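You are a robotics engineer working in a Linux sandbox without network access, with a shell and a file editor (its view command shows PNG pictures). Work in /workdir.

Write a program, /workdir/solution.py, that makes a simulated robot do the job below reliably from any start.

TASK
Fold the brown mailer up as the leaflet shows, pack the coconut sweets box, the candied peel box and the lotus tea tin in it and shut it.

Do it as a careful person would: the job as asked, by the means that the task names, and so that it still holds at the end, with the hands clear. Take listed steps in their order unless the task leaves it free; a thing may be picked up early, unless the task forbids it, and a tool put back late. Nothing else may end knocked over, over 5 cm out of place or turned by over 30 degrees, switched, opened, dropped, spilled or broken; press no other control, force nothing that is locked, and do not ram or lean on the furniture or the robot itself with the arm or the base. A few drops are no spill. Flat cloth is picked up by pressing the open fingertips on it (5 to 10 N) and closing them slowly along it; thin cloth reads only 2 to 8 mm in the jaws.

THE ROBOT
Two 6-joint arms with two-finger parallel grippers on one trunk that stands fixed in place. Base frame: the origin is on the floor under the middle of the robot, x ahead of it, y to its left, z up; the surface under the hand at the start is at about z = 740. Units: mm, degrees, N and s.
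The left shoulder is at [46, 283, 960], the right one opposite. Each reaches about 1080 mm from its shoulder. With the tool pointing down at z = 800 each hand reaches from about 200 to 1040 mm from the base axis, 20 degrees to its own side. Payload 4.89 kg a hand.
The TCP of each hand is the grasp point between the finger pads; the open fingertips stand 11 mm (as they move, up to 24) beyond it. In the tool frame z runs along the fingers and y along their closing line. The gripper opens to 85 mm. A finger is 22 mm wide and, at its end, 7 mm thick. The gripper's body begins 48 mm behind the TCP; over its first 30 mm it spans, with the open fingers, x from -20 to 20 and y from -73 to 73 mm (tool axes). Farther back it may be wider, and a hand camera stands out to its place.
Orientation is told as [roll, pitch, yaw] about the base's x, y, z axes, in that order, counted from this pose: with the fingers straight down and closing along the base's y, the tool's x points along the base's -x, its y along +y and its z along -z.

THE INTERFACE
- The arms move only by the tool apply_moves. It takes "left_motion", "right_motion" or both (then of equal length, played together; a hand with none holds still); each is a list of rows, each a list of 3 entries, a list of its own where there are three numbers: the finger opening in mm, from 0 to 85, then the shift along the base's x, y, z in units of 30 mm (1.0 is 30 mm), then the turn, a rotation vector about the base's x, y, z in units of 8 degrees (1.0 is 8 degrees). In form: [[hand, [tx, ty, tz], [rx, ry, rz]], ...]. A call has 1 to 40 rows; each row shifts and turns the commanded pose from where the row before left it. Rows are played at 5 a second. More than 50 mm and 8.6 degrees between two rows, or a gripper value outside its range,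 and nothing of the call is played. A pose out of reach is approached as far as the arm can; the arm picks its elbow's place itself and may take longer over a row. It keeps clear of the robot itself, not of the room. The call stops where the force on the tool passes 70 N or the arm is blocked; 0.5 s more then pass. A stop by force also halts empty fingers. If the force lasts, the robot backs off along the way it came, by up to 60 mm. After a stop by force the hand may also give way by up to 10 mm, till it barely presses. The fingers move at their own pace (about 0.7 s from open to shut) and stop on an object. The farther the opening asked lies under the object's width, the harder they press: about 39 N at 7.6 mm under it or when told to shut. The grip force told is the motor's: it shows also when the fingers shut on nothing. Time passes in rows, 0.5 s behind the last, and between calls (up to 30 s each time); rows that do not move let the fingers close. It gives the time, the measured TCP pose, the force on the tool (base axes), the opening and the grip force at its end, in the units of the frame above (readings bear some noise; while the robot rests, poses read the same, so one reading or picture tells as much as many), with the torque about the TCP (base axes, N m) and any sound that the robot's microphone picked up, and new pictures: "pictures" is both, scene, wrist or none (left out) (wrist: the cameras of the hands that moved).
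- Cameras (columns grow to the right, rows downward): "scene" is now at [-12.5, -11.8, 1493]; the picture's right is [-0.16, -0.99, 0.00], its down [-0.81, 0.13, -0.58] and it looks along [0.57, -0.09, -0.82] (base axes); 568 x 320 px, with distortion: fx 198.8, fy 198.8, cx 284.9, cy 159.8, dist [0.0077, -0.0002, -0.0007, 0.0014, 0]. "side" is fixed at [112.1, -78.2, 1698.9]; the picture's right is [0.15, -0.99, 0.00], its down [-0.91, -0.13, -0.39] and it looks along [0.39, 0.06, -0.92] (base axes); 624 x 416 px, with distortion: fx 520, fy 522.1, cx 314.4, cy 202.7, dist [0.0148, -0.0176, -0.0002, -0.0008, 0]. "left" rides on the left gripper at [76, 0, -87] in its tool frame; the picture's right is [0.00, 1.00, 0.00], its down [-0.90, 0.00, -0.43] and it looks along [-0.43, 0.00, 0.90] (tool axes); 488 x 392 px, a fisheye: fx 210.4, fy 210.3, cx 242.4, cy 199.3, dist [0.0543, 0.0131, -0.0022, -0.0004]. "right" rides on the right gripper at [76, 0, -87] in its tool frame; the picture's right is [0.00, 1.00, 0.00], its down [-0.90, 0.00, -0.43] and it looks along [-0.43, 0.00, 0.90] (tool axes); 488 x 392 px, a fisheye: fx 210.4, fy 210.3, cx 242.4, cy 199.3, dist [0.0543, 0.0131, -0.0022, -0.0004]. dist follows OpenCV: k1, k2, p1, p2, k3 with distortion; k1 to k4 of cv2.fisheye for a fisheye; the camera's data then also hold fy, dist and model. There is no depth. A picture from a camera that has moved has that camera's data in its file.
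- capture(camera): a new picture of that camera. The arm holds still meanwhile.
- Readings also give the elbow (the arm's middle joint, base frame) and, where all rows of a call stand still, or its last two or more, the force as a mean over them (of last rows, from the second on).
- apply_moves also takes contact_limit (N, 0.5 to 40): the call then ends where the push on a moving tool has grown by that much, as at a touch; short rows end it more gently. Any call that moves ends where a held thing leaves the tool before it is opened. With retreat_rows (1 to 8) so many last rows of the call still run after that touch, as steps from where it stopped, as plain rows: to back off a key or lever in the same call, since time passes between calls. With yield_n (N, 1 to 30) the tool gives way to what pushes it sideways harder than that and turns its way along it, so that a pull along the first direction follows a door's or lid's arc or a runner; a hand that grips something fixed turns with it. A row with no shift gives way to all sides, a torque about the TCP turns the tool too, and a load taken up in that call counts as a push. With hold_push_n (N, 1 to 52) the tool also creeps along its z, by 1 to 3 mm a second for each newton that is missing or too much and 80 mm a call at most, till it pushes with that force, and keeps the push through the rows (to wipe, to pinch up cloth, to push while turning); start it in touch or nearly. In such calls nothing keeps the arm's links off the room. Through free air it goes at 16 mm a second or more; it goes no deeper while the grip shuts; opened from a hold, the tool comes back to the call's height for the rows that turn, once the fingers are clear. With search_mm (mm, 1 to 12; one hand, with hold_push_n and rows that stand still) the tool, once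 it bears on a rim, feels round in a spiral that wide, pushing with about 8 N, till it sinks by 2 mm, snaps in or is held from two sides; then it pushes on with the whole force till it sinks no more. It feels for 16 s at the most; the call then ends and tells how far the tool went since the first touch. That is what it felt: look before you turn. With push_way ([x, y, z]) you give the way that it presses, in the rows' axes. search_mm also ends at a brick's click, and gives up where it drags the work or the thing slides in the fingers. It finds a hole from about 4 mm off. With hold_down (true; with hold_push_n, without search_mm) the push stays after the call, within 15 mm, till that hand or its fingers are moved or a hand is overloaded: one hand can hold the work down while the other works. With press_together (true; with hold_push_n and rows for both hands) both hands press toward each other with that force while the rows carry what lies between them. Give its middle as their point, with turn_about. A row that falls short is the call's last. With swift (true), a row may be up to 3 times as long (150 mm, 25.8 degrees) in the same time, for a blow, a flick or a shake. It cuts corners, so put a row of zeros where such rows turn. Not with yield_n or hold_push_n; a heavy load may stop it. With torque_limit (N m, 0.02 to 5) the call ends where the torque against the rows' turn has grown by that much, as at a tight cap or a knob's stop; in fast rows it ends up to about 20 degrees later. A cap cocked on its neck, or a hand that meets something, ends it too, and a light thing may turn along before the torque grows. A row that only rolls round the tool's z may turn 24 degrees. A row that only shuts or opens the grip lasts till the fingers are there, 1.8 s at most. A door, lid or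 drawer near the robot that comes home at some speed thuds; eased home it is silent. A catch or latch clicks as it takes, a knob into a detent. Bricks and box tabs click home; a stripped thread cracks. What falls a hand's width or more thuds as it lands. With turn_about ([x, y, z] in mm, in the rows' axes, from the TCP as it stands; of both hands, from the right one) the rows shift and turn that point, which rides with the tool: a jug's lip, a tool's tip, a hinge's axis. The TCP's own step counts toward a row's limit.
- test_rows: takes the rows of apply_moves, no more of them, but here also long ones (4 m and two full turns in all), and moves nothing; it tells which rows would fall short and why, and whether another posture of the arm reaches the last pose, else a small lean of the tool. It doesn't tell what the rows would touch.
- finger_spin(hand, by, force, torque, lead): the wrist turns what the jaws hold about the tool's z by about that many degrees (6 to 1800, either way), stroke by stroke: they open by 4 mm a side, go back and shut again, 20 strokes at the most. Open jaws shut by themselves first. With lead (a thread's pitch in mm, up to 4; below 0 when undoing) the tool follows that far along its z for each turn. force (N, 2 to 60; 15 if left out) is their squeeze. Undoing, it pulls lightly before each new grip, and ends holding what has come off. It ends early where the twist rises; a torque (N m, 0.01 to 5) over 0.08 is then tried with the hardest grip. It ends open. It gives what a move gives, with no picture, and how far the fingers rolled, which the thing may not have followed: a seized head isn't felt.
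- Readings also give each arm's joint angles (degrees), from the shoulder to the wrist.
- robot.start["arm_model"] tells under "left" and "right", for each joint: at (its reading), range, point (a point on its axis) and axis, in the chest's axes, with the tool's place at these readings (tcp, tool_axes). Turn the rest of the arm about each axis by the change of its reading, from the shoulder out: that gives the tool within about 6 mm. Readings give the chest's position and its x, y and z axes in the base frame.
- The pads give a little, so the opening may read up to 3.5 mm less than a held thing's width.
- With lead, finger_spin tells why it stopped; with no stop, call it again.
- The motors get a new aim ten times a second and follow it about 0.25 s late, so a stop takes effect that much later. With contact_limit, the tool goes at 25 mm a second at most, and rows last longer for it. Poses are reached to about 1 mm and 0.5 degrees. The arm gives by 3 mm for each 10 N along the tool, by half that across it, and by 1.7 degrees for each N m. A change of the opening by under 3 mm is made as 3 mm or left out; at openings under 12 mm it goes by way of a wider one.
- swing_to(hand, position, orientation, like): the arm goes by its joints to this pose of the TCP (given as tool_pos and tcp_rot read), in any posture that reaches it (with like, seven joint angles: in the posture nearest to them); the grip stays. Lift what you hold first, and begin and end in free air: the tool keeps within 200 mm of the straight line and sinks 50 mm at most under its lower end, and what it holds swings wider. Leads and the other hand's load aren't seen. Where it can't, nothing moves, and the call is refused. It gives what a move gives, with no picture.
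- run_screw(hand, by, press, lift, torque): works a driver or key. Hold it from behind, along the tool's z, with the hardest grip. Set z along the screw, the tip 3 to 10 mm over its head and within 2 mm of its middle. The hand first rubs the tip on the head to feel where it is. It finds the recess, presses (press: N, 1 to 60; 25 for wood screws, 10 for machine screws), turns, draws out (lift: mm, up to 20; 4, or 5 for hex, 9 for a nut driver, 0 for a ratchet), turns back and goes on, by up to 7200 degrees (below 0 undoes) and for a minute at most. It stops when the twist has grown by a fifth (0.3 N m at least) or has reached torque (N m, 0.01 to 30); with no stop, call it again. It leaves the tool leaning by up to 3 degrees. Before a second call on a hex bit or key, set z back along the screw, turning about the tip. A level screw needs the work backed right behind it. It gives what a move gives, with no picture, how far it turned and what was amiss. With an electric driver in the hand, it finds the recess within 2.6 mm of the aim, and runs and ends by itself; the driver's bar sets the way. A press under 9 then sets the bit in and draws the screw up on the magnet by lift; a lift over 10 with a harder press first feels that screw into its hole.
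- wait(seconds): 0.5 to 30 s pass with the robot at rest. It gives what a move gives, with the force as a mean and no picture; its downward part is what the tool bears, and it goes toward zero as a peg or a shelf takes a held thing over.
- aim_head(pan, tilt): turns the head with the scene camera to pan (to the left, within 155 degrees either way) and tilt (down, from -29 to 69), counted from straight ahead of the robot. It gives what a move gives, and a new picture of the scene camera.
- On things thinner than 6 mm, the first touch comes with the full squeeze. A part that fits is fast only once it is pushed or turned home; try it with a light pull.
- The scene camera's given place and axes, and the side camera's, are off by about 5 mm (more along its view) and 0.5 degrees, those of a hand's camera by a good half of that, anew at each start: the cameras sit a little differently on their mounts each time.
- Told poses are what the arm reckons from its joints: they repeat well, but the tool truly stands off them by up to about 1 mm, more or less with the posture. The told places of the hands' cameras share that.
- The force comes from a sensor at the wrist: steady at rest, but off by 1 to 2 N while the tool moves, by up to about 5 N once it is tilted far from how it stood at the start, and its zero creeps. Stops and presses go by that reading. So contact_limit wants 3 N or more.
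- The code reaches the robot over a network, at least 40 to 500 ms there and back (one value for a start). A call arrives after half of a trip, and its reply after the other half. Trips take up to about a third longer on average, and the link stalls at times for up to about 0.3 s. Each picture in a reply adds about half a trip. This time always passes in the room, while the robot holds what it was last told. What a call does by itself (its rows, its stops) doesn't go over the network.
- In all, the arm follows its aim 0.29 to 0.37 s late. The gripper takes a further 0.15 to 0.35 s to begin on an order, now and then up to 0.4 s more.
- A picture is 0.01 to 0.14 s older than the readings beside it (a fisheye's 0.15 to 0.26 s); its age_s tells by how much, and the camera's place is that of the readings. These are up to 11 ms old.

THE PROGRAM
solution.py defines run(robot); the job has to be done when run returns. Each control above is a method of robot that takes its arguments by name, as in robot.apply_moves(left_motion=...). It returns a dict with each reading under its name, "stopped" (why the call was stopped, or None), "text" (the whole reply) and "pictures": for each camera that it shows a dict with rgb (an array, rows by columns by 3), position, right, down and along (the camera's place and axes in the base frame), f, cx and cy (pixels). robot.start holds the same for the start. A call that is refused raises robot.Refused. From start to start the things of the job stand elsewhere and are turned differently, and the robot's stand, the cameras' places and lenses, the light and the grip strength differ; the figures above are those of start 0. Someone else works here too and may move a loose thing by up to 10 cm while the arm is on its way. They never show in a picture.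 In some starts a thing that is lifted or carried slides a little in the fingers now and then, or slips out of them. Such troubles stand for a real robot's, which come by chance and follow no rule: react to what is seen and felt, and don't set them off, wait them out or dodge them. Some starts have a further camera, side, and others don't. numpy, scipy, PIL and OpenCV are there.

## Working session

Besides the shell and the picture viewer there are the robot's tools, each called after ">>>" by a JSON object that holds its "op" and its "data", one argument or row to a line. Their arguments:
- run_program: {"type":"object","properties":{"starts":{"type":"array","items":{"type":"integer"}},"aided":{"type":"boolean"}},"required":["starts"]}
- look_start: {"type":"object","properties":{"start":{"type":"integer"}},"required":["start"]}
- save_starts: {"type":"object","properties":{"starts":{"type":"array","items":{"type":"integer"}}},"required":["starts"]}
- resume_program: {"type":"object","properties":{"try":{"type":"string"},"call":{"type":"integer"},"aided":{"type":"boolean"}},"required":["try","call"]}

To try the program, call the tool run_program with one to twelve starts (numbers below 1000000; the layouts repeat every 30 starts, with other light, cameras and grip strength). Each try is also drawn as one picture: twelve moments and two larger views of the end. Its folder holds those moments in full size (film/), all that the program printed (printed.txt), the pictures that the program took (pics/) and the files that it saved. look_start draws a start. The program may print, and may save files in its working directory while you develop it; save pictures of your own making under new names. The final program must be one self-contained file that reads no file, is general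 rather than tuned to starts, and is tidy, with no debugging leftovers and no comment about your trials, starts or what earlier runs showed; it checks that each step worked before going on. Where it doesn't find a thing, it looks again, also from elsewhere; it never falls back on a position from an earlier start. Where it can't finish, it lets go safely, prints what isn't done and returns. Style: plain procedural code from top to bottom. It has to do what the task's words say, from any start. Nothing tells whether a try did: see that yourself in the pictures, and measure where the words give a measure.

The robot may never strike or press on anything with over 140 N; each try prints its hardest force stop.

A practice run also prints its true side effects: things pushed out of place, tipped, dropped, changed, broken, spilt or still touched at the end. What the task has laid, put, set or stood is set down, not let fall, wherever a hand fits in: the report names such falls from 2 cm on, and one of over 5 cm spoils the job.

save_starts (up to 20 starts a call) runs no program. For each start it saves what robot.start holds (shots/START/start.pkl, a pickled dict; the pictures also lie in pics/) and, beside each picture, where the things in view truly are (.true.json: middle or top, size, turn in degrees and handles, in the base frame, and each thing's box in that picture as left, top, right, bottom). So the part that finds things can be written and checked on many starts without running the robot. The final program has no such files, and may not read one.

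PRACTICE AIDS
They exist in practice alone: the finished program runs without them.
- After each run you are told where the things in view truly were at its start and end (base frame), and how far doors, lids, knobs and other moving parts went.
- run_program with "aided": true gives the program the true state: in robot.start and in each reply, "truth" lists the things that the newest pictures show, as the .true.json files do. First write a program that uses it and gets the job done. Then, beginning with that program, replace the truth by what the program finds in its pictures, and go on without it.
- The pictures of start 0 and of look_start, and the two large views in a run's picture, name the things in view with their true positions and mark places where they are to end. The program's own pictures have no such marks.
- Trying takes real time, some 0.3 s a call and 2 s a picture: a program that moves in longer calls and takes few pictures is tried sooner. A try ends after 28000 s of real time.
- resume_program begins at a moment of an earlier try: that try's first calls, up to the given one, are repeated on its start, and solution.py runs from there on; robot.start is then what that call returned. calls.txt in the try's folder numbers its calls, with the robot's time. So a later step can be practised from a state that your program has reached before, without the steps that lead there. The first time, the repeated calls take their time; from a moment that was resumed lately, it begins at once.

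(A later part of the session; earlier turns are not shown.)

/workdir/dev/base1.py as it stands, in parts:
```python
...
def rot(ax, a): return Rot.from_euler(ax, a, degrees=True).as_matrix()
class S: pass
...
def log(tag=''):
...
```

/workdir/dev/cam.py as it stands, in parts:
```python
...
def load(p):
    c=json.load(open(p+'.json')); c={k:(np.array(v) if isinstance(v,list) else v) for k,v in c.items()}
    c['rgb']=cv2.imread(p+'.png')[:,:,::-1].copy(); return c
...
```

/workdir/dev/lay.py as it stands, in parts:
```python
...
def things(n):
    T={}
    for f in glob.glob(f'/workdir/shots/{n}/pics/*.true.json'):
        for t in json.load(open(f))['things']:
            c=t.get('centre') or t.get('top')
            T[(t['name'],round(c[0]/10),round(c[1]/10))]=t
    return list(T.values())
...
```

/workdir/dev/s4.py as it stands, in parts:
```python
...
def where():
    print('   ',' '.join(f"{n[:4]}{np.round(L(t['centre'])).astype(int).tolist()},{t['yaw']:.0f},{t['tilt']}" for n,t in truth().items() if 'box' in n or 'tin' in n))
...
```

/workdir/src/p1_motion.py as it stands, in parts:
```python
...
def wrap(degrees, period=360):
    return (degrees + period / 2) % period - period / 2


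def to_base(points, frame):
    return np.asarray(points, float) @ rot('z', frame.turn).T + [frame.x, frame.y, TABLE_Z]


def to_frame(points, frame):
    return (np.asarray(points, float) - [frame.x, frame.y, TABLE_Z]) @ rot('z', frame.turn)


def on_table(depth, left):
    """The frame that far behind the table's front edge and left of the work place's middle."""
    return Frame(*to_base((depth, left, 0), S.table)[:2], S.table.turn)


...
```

View /workdir/v/a.png

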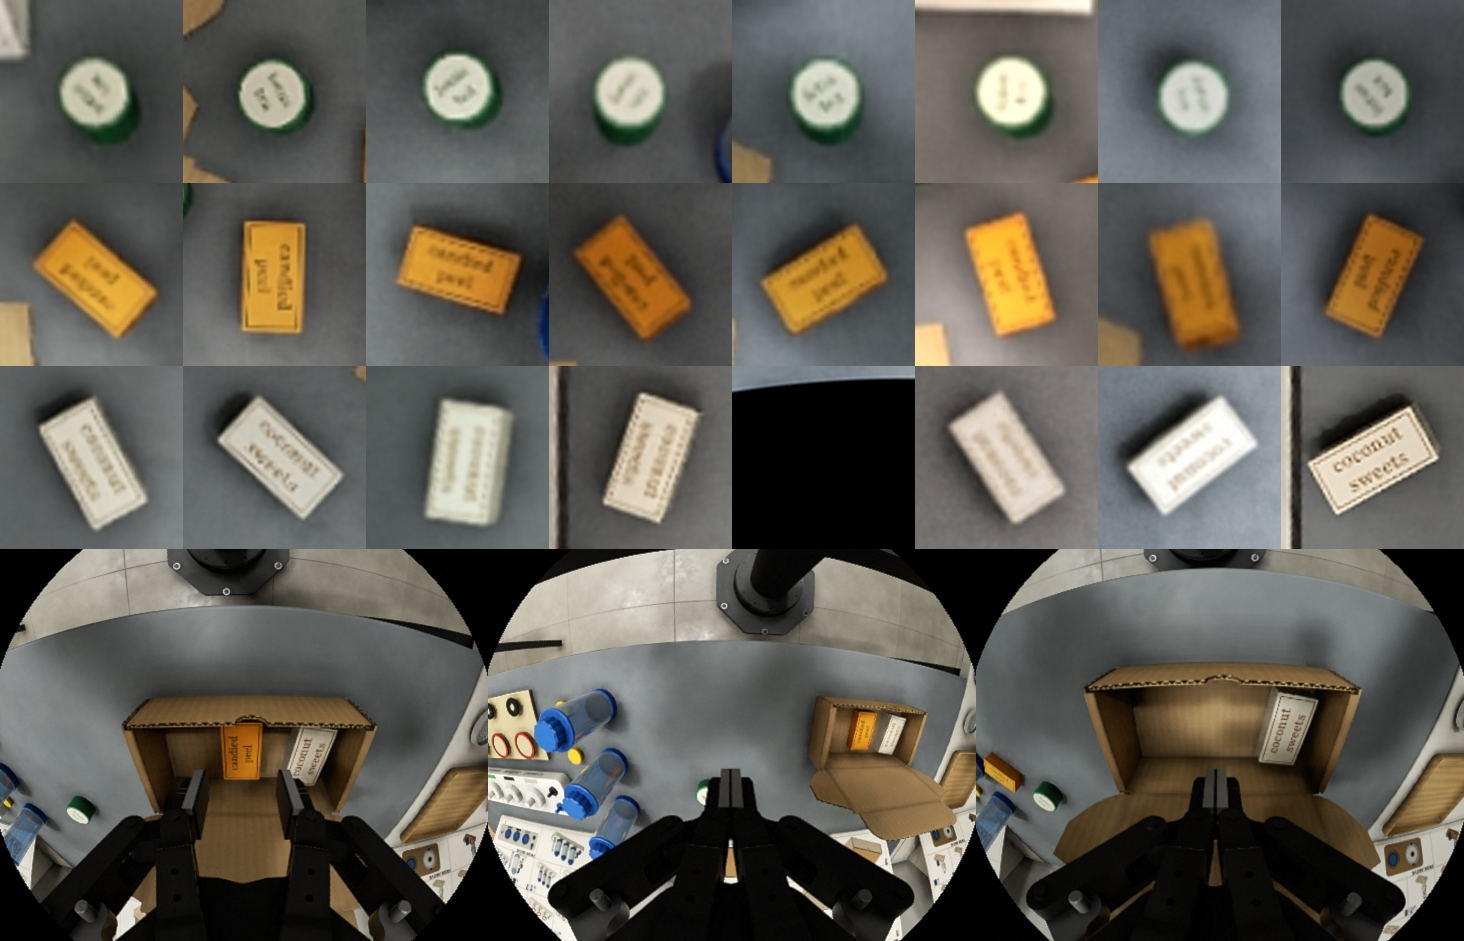

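```bash
cd /workdir && cat > src/p2_vision.py <<'E'


# ---------------------------------------------------------------- the mailer and the goods

CARD = 2.8
# panel: parent, the u or v of its hinge in the flat blank, the way that it folds, its outline
MIDDLE_PANELS = {
    'front': ('base', -49, -1, [(-49, 89.5), (-102.3, 89.5)]),
    'back': ('base', 49, 1, [(49, 89.5), (101, 89.5)]),
    'lid': ('back', 101, 1, [(101, 82), (196.5, 82)]),
    'tuck': ('lid', 196.5, 1, [(196.5, 77), (226, 77), (239, 71), (244, 57)])}
SIDE_PANELS = {
    'front ear': ('front', 89.5, [(-52, 89.5), (-52, 134.5), (-85, 134.5), (-99.5, 110), (-100.5, 89.5)]),
    'back ear': ('back', 89.5, [(52, 89.5), (52, 134.5), (84, 134.5), (99, 110), (100, 89.5)]),
    'wing': ('lid', 82, [(104, 82), (109, 99), (122, 112), (145, 126), (176, 126), (190, 82)]),
    'outer': ('base', 93, [(-50.5, 93), (50.5, 93), (50.5, 146.5), (-50.5, 146.5)]),
    'top': ('outer', 146.5, [(-47, 146.5), (47, 146.5), (47, 153.5), (-47, 153.5)]),
    'inner': ('top', 153.5, [(-46.5, 153.5), (46.5, 153.5), (44.5, 205), (-44.5, 205)])}

TIN, COCONUT, CANDIED = 'lotus tea tin', 'coconut sweets box', 'candied peel box'
GOODS = {TIN: (44, 44, 24), COCONUT: (70, 36, 22), CANDIED: (66, 36, 20)}      # length, width, height


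def list_panels():
    """name: (parent, a point of the hinge, its axis, points round the panel's outline)."""
    def outline(corners):
        corners = np.array(corners, float)
        sides = [np.linspace(a, b, 1 + int(np.linalg.norm(b - a) / 5), endpoint=False)
                 for a, b in zip(corners, np.roll(corners, -1, 0))]
        return np.pad(np.vstack(sides), ((0, 0), (0, 1)))

    panels = {'base': (None, None, None, outline([(-49, 93), (49, 93), (49, -93), (-49, -93)]))}
    for name, (parent, u, way, half) in MIDDLE_PANELS.items():
        panels[name] = (parent, np.array([u, 0, CARD / 2]), np.array([0, -way, 0]),
                        outline(half + [(a, -b) for a, b in half[::-1]]))
    for side in HAND:
        for name, (parent, v, corners) in SIDE_PANELS.items():
            panels[name, side] = (parent if parent in panels else (parent, side), np.array([0, v * side, CARD / 2]),
                                  np.array([side, 0, 0]), outline([(a, b * side) for a, b in corners]))
    return panels


PANELS = list_panels()


def mailer_faces(frame, folds):
    """The outlines of both faces of every panel, in the base frame."""
    placed, faces = {'base': (np.eye(3), np.zeros(3))}, []
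    for name, (parent, hinge, axis, outline) in PANELS.items():
        if parent:
            R, shift = placed[parent]
            fold = cv2.Rodrigues(axis * np.radians(folds.get(name, 0)))[0]
            placed[name] = R @ fold, shift + R @ (hinge - fold @ hinge)
        R, shift = placed[name]
        faces += [(outline + [0, 0, z]) @ R.T + shift for z in (0, CARD)]
    return np.split(to_base(np.vstack(faces), frame), np.cumsum([len(f) for f in faces[:-1]]))


# ---------------------------------------------------------------- pictures

def project(picture, points, mount=None):
    """Where points show in a hand camera's picture. mount: how that camera is off (mm, degrees)."""
    mount = S.mount[picture.side] if mount is None else mount
    seen = ((points - picture.position) @ picture.axes - mount[:3]) @ cv2.Rodrigues(np.radians(mount[3:]))[0]
    radius = np.hypot(seen[..., 0], seen[..., 1]) + 1e-9
    angle = np.arctan2(radius, seen[..., 2])
    bent = angle * np.polyval([*picture.dist[::-1], 1], angle ** 2)
    return seen[..., :2] * (bent / radius)[..., None] * picture.focus + picture.centre


def sample(image, pixels):
    """The image at these pixels; NaN outside it."""
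    return cv2.remap(image, pixels.astype(np.float32), None, cv2.INTER_LINEAR, borderValue=(np.nan,) * 3)


def grid(frame, us, vs, z):
    return to_base(np.stack(np.broadcast_arrays(us[:, None], vs[None, :], z), -1), frame)


def take_picture(side):
    """A hand camera's picture, with its warmth (log red/blue) and lightness against the table's."""
    raw = S.robot.capture(camera=HAND[side])['pictures'][HAND[side]]
    picture = SimpleNamespace(side=side, position=np.array(raw['position']), dist=np.array(raw['dist']),
                              axes=np.column_stack([raw['right'], raw['down'], raw['along']]),
                              focus=np.array([raw['f'], raw['fy']]), centre=np.array([raw['cx'], raw['cy']]))
    rgb = cv2.GaussianBlur(raw['rgb'].astype(np.float32), (0, 0), 0.6) + 2
    warmth, light = np.log(rgb[..., 0] / rgb[..., 2]), np.log(rgb[..., 1])
    top = project(picture, grid(S.table, np.arange(20., 380, 6), np.arange(-330., 320, 6), 0))
    warmths, lights = sample(warmth, top), sample(light, top)
    lit = lights > np.nanpercentile(lights, 90) - 1.2
    bare = lit & (np.abs(warmths - np.percentile(warmths[lit], 25)) < 0.08)
    picture.warmth, picture.light = warmth - np.median(warmths[bare]), light - np.median(lights[bare])
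    picture.brown = (rgb[..., 0] - rgb[..., 2] * np.exp(np.median(warmths[bare]) + 0.24)) / np.exp(np.median(lights[bare]))
    rows, columns = np.indices(light.shape)
    off_lens = np.hypot(columns - raw['cx'], rows - raw['cy']) > 1.08 * raw['f']
    fingers = cv2.dilate(((picture.light < -1.1) & (np.abs(picture.warmth) < 0.35)).astype(np.uint8), np.ones((5, 5))) > 0
    picture.hidden = np.where(off_lens | fingers, np.float32(np.nan), np.float32(0))
    return picture


def seen_from_above(pictures, shade, points):
    """The mean of shade(picture) at these points over the pictures that show them; else NaN."""
    views = np.array([sample(shade(p).astype(np.float32) + p.hidden, project(p, points)) for p in pictures])
    count = np.isfinite(views).sum(0)
    return np.where(count, np.nansum(views, 0) / np.maximum(count, 1), np.nan).astype(np.float32)


def best_match(image, stencil, turns):
    """Where (row, column, turn, score) an image answers best to stencil(turn); NaN counts as 0."""
    image, best = np.nan_to_num(image), (0, 0, 0, -np.inf)
    for turn in turns:
        score = cv2.filter2D(image, -1, stencil(turn).astype(np.float32), borderType=cv2.BORDER_CONSTANT)
        if score.max() > best[3]:
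            best = (*np.unravel_index(score.argmax(), score.shape), turn, score.max())
    return best


def contrast_stencil(inside, around):
    return inside / inside.sum() - around / around.sum()


# ---------------------------------------------------------------- finding the mailer

def outline_errors(picture, faces, mount, reach):
    """Compare the model's outline with the picture's edges between card and anything else.

    Gives the model points whose edge was found, their outward normals, the edges' pixels,
    and how many points lie on the visible outline at all.
    """
    pixels = [project(picture, face, mount) for face in faces]
    mask = np.zeros(picture.light.shape, np.float32)
    for under, upper in zip(pixels[::2], pixels[1::2]):
        for face in (under, (under + upper) / 2, upper):
            cv2.fillPoly(mask, [np.round(face * 16).astype(np.int32)], 1, shift=4)
    along = np.vstack([np.roll(face, -1, 0) - np.roll(face, 1, 0) for face in pixels])
    normal = along[:, ::-1] * [1, -1] / (np.linalg.norm(along, axis=1)[:, None] + 1e-9)
    pixels = np.vstack(pixels)
    ends = sample(mask, pixels[:, None] + normal[:, None] * np.array([-3, -1.2, 1.2, 3])[:, None])
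    normal[ends[:, 0] < ends[:, 3]] *= -1
    rim = (ends[:, 0] + ends[:, 1] + ends[:, 2] + ends[:, 3] > 1.5) & (np.minimum(ends[:, :2].max(1), ends[:, 2:].max(1)) < 0.2)
    rim = np.flatnonzero(rim & np.isfinite(sample(picture.hidden, pixels[:, None])[:, 0]))
    if not len(rim):
        return rim, normal[rim], pixels[rim], 0
    steps = np.arange(-reach - 2, reach + 2.1, 0.5)
    brown = sample(picture.brown + picture.hidden, pixels[rim, None] + normal[rim, None] * steps[:, None])
    drop = brown[:, 2:-6] - brown[:, 6:-2]
    drop = np.where((brown[:, :-8] > 0.03) & (brown[:, 8:] < 0) & (drop > 0.08), drop, 0)
    peak = (drop * (1 - 0.5 * np.abs(steps[4:-4]) / reach)).argmax(1)
    weight = drop ** 2 * (np.abs(np.arange(drop.shape[1]) - peak[:, None]) <= 3)
    found = weight.sum(1) > 0
    offset = (weight @ steps[4:-4])[found] / weight.sum(1)[found]
    index = rim[found]
    return index, normal[index], pixels[index] + normal[index] * offset[:, None], len(rim)


def fit_mailer(pictures, frame, loose, calibrate=False):
    """Fit the mailer's place, the loose folds ({name: spread}) and perhaps the cameras' mounts.

    Gives the frame, the folds, the mounts and the share of the outline that then lies on an edge.
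    """
    def unpack(values):
        mounts = dict(zip(HAND, values[-12:].reshape(2, 6))) if calibrate else S.mount
        return Frame(*values[:3]), {**S.folds, **dict(zip(loose, values[3:]))}, mounts

    def misses(values, edges):
        frame, folds, mounts = unpack(values)
        points = np.vstack(mailer_faces(frame, folds))
        return np.concatenate([((project(p, points[index], mounts[p.side]) - pixels) * normal).sum(1)
                               for p, (index, normal, pixels, _) in zip(pictures, edges)])

    guess = np.array([*frame, *(S.folds.get(name, 0) for name in loose), *[0] * 12 * calibrate], float)
    spread = np.array([20, 20, 8, *loose.values(), *[2.5, 2.5, 2.5, 0.25, 0.25, 0.25] * 2 * calibrate])
    values = guess.copy()
    for reach in (14, 14, 10, 7, 5, 3, 3):
        frame, folds, mounts = unpack(values)
        faces = mailer_faces(frame, folds)
        edges = [outline_errors(p, faces, mounts[p.side], reach) for p in pictures]
        miss = misses(values, edges)
        slope = np.column_stack([(misses(values + 0.1 * e, edges) - miss) / 0.1 for e in np.eye(len(values))])
        change = np.zeros(len(values))
        for _ in range(4):
            weight = 0.3 / (1 + ((miss + slope @ change) / (reach / 3)) ** 2) ** 2
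            change = -np.linalg.solve(slope.T * weight @ slope + np.diag(spread ** -2),
                                      slope.T * weight @ miss + (values - guess) / spread ** 2)
        values += change
    share = (np.abs(miss + slope @ change) < 1.5).sum() / max(100, sum(edge[3] for edge in edges))
    return (*unpack(values), share)


def search_mailer(pictures, turns):
    """A rough place of the mailer as it is folded now, by the card that lies flat or low."""
    us, vs = np.arange(-100., 480, 4), np.arange(-420., 420, 4)
    card = seen_from_above(pictures, lambda p: (p.warmth > 0.26) & (p.warmth < 1), grid(S.table, us, vs, CARD))

    def stencil(turn):
        inside = np.zeros((141, 141), np.uint8)
        for face in mailer_faces(Frame(0, 0, turn), S.folds):
            cv2.fillPoly(inside, [np.round(face[:, 1::-1] / 4 + 70).astype(np.int32)], 1)
        return contrast_stencil(inside, cv2.dilate(inside, np.ones((13, 13))) - inside)

    row, column, turn, _ = best_match(card, stencil, turns)
    return on_table(us[row], vs[column])._replace(turn=S.table.turn + turn)


def find_table_edge(pictures):
    """The front edge: the first straight step in colour on the way from the blank to the robot."""
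    us, vs = np.arange(-260., -40), np.arange(-260., 260, 4)
    best = None
    for turn in np.arange(-4, 4.1, 0.25):
        frame = S.frame._replace(turn=turn)
        points, steps = grid(frame, us, vs, 0), []
        for picture in pictures:
            if to_frame(picture.position, frame)[0] > -40:
                pixels = project(picture, points)
                bare = picture.hidden + np.where(picture.warmth > 0.24, np.float32(np.nan), np.float32(0))
                colour = np.dstack([sample(picture.light + bare, pixels), 4 * sample(picture.warmth, pixels)])
                steps.append(np.minimum(np.linalg.norm(colour[4:] - colour[:-4], axis=2), 0.4))
        steps = np.hstack(steps)
        strength = np.nansum(steps, 1) / np.maximum(np.isfinite(steps).sum(1), steps.shape[1] / 3)
        row = strength.argmax()
        if best is None or strength[row] > best[0]:
            near = np.maximum(strength - 0.6 * strength[row], 0) * (np.abs(np.arange(len(strength)) - row) < 6)
            best = strength[row], Frame(*to_base((near @ us[2:-2] / near.sum(), 0, 0), frame)[:2], turn)
    return best[1]


def find_housings(pictures):
    """The blue caps of the tall filter housings to the right, as points in the base frame."""
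    us, vs = np.arange(0., 420, 3), np.arange(-620., -150, 3)
    blue = seen_from_above(pictures, lambda p: p.warmth < -0.7, grid(S.table, us, vs, 134))
    radius = np.hypot(*np.indices((25, 25)) - 12) * 3
    caps = []
    for _ in range(3):
        row, column, _, score = best_match(blue, lambda _: contrast_stencil(radius < 24, abs(radius - 33) < 4), [0])
        if score > 0.35:
            caps.append(to_base((us[row], vs[column], 134), S.table))
        cv2.circle(blue, (int(column), int(row)), 18, 0, -1)
    return caps


# ---------------------------------------------------------------- finding the goods

def find_good(name, pictures, frame, us, vs, packed=False):
    """Where this good lies within the ranges us, vs of the frame, by its top face; or None."""
    length, width, height = GOODS[name]

    def colour(picture):
        if name == CANDIED:
            return np.clip((picture.warmth - (1.05 if packed else 0.75)) / 0.3, 0, 1)
        pale = (picture.light + (0.9 if packed else -0.05)) / 0.25
        return np.clip((0.4 - picture.warmth) / 0.12, 0, 1) * np.clip(pale, 0, 1)

    def stencil(turn, toward_camera):
        def outside(shift):
            local = (np.indices((73, 73)).transpose(1, 2, 0) * 1.5 - 54 - shift) @ rot('z', turn)[:2, :2]
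            if name == TIN:
                return np.linalg.norm(local, axis=2) - 20.5
            return (np.abs(local) - [length / 2, width / 2]).max(2)
        beyond = np.min([outside(toward_camera * k) for k in (0, 0.5, 1)], 0)
        return contrast_stencil(np.clip(0.5 - outside(0) / 1.5, 0, 1), np.clip(4.5 - abs(beyond - 6) / 1.5, 0, 1))

    us, vs, turns, sides = np.arange(*us, 1.5), np.arange(*vs, 1.5), range(0, 180, 10), np.zeros(2)
    for _ in range(2):
        image = seen_from_above(pictures, colour, grid(frame, us, vs, height + CARD * packed))
        row, column, turn, score = best_match(image, lambda t: stencil(t, sides), [0] if name == TIN else turns)
        place = np.array([us[row], vs[column], height])
        ray = min((to_frame(p.position, frame) - place for p in pictures), key=np.linalg.norm)
        sides, turns = ray[:2] * height / (ray[2] + height), np.arange(turn - 10, turn + 11, 2)
        us, vs = us[max(row - 45, 0):row + 46], vs[max(column - 45, 0):column + 46]
    S.score = score
    return Frame(*to_base(place, frame)[:2], frame.turn + turn) if score > 0.62 else None
E
cat > dev/off.py <<'E'
"""offline access to the program's functions"""
import sys,glob,json,cv2,numpy as np,time
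sys.path.insert(0,'/workdir/dev'); import cam; from lay import things
G={}
for f in ('p1_motion','p2_vision'): exec(compile(open(f'/workdir/src/{f}.py').read(),f,'exec'),G)
globals().update(G)
class Files:
    def capture(s,camera): return {'pictures':{camera:cam.load(s.path)}}
S.robot=Files(); S.mount={1:np.zeros(6),-1:np.zeros(6)}; S.folds={}; S.table=Frame(370,0,0)
def pic(path):
    S.robot.path=path; p=take_picture(1 if path.endswith('left') else -1); p.rgb=cam.load(path)['rgb']; return p
def overlay(p,frame,folds,mount=None,k=2):
    im=cv2.resize(p.rgb[:,:,::-1],None,fx=k,fy=k,interpolation=cv2.INTER_CUBIC).copy()
    faces=mailer_faces(frame,folds); mount=S.mount[p.side] if mount is None else mount
    for f in faces[1::2]: cv2.polylines(im,[np.round((project(p,f,mount)+.5)*k*16-8).astype(np.int32)],True,(255,80,0),1,cv2.LINE_AA,4)
    idx,n,px,tot=outline_errors(p,faces,mount,3)
    for q in px: cv2.circle(im,tuple(np.round((q+.5)*k-.5).astype(int).tolist()),1,(0,0,255),-1)
    return im
E
cat > dev/t7.py <<'E'
from off import *
for n in range(30):
    T=things(n); g=lambda k:[t for t in T if t['name']==k]; m=g('brown mailer')[0]
    S.table=Frame(370,0,0); S.mount={1:np.zeros(6),-1:np.zeros(6)}; t0=time.time()
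    P=[pic(f'/workdir/shots/{n}/pics/000_{h}') for h in('left','right')]
    f0=search_mailer(P,range(-48,49,4)); f,folds,mo,share=fit_mailer(P,f0,{},True); S.mount=mo; S.frame=f
    tr=np.array([*m['centre'][:2],m['yaw']+90])
    try: e=find_table_edge(P)
    except Exception as x: e=Frame(0,0,0)
    S.table=Frame(e.x or 370,0,0); H=find_housings(P)
    out=''
    for k in GOODS:
        r=find_good(k,P,S.table,(0,400),(-440,440)); t=g(k)[0]
        out+=f" {k[:3]}{S.score:.2f}"+(f"({r.x-t['centre'][0]:.0f},{r.y-t['centre'][1]:.0f},{0 if k==TIN else wrap(r.turn-t['yaw'],180):.0f})" if r else '')
    print(n,np.round(f0-tr).tolist(),np.round(f-tr,1).tolist(),f'{share:.2f} e{e.x:.1f},{e.turn}',[int(h[1]-g('filter housing')[0]['centre'][1]) for h in H],out,f'{time.time()-t0:.1f}s')
E
cd dev && python3 t7.py 2>&1 | tail -40
```

```text
p2_vision:223: RuntimeWarning: invalid value encountered in scalar divide
0 [-3.0, -4.0, 1.0] [-3.5, -1.5, -0.2] 0.98 e329.7,2.5 [-2, 1, -2]  lot0.93(-3,-2,0) coc0.88(-4,-1,-1) can0.84(-3,-2,1) 1.4s
1 [1.0, -2.0, 2.0] [0.1, -0.6, 0.5] 0.97 e401.4,0.0 [9, 9, 21]  lot0.92(0,-1,0) coc0.83(-2,-2,1) can0.92(1,0,0) 1.3s
2 [1.0, -4.0, 1.0] [-0.6, -2.0, -0.2] 1.00 e302.8,0.25 [0, 0, 3]  lot0.94(-0,-0,0) coc0.94(-2,-2,0) can0.83(1,-2,1) 1.3s
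3 [2.0, -6.0, 1.0] [-0.4, 0.1, -0.3] 0.99 e301.8,0.25 [12, 9, 9]  lot0.76(1,0,0) coc0.78(-2,2,0) can0.80(1,2,2) 1.2s
4 [0.0, 3.0, -1.0] [-3.2, 0.7, -0.1] 0.98 e298.5,0.0 [8, 8, 11]  lot0.90(-2,-1,0) coc0.77(-68,-262,12) can0.94(-4,-2,-1) 1.2s
5 [0.0, 0.0, -2.0] [-1.7, -2.9, 0.0] 0.96 e400.1,0.25 [3, 3, 3]  lot0.94(-2,-2,0) coc0.92(-2,-3,-1) can0.82(-3,-2,-1) 0.7s
6 [1.0, -4.0, 1.0] [0.4, -1.0, 0.4] 0.95 e352.9,0.0 [7, 10, 13]  lot0.92(-0,-2,0) coc0.82(1,-2,1) can0.79(2,0,-2) 0.6s
7 [0.0, 4.0, -2.0] [-2.2, 1.8, -0.5] 0.98 e329.5,3.25 [-3, -3, 0]  lot0.95(-2,2,0) coc0.80(-2,2,1) can0.83(-2,6,1) 0.6s
8 [0.0, -3.0, 0.0] [2.5, -2.6, 0.3] 0.96 e304.8,0.0 [11, 11]  lot0.91(2,-4,0) coc0.97(1,-2,-1) can0.80(3,-2,0) 0.6s
9 [-3.0, 1.0, -2.0] [-1.2, -2.4, -0.4] 0.98 e300.1,0.0 [10, 7, 13]  lot0.96(-2,-2,0) coc0.80(-1,-4,0) can0.84(-4,-2,0) 0.6s
10 [1.0, -3.0, 0.0] [-2.4, -0.0, -0.3] 0.97 e367.5,3.75 [9]  lot0.85(-4,-0,0) coc0.93(-3,-2,-2) can0.21 0.6s
11 [2.0, -6.0, 1.0] [-1.0, 0.4, -0.6] 0.99 enan,-4.0 []  lot-inf coc-inf can-inf 0.6s
12 [-3.0, 0.0, 0.0] [-2.2, 0.8, 0.4] 0.99 e400.3,0.5 [3, 3, 3]  lot0.94(-3,2,0) coc0.95(-4,0,0) can0.80(-3,1,2) 0.6s
13 [-2.0, 0.0, 1.0] [-1.3, 0.0, 0.6] 0.97 e350.3,0.5 [11, 11, 11]  lot0.94(1,0,0) coc0.81(-2,-1,1) can0.94(1,-0,0) 0.9s
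14 [-3.0, -2.0, 0.0] [-1.3, -1.7, -0.2] 0.96 e301.8,0.25 [5, 5, 5]  lot0.76(1,-0,0) coc0.90(-2,-2,1) can0.89(-3,2,3) 1.1s
15 [3.0, -3.0, 1.0] [-0.0, -0.7, -0.5] 0.99 e301.0,0.5 [13, 13, 13]  lot0.73(2,-0,0) coc0.77(-3,-0,-1) can0.81(-0,2,2) 1.2s
16 [-3.0, -1.0, -1.0] [-3.7, -1.3, 0.1] 0.98 e0.0,0 [11, 17]  lot0.92(-4,-2,0) coc0.88(-2,-4,1) can0.82(-5,0,4) 0.9s
17 [1.0, -3.0, 2.0] [-1.1, 0.2, -0.0] 0.99 e340.1,-3.75 [2]  lot0.90(-1,0,0) coc0.96(-3,-0,0) can0.23 1.2s
18 [-2.0, 3.0, -1.0] [-0.4, 0.3, 0.1] 0.99 e492.8,3.75 [-2, -2, 1]  lot0.84(0,0,0) coc0.95(-1,0,-1) can0.82(-2,0,1) 1.1s
19 [-1.0, -1.0, -1.0] [0.7, -0.6, 0.5] 0.97 e353.1,0.25 [-2, 1]  lot0.93(0,0,0) coc0.96(-1,-1,0) can0.75(-1,5,-2) 1.2s
20 [2.0, -3.0, 2.0] [-0.1, -2.7, 0.3] 0.97 e0.0,0 [12, 12, 3]  lot0.91(2,-2,0) coc0.79(-2,-4,1) can0.81(-1,-0,2) 0.9s
21 [1.0, -3.0, 2.0] [-2.1, -0.2, 0.5] 0.99 e349.7,0.25 [7, 7, 10]  lot0.80(-0,0,0) coc0.84(-2,-0,0) can0.95(1,-2,0) 1.1s
22 [-2.0, -2.0, 0.0] [-3.1, -1.1, 0.1] 0.99 e349.0,0.0 [-1, -1]  lot0.93(-3,-2,0) coc0.97(-2,-2,0) can0.96(-1,-2,-1) 1.2s
23 [2.0, -5.0, 2.0] [1.6, -1.0, 0.2] 0.97 e352.9,0.0 [7, 10, 7]  lot0.85(2,-1,0) coc0.68(49,188,4) can0.93(1,1,0) 1.2s
24 [-3.0, -6.0, 2.0] [-3.9, -3.9, -0.0] 0.98 e387.1,-4.0 [6, 6]  lot0.95(-3,-4,0) coc0.89(-4,-4,1) can0.83(-1,-4,0) 1.0s
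25 [0.0, -6.0, 2.0] [0.2, -4.4, 0.3] 0.98 e452.5,-0.25 [2, 5, 2]  lot0.61 coc0.75(1,-6,1) can0.84(-1,-2,0) 1.0s
26 [3.0, 2.0, -1.0] [1.0, -2.1, -0.3] 0.98 e0.0,0 [3, 3, 0]  lot0.93(1,-3,0) coc0.90(2,-2,1) can0.74(-10,-0,0) 1.0s
27 [-2.0, -2.0, 2.0] [-4.2, 0.4, 0.3] 0.98 e347.3,0.25 [1, 1, 1]  lot0.92(-4,2,0) coc0.87(-3,0,1) can0.83(-3,0,0) 1.1s
28 [3.0, 0.0, 0.0] [0.5, -1.0, 0.3] 0.99 e347.7,-1.0 [8, 8, 11]  lot0.70(0,-2,0) coc0.79(-1,-2,-1) can0.93(1,-1,-2) 1.1s
29 [5.0, 7.0, -1.0] [0.9, -1.9, 0.4] 0.96 e0.0,0 [9, 9, 12]  lot0.76(-174,528,0) coc0.83(2,-3,2) can0.80(-1,-2,0) 0.9s
```

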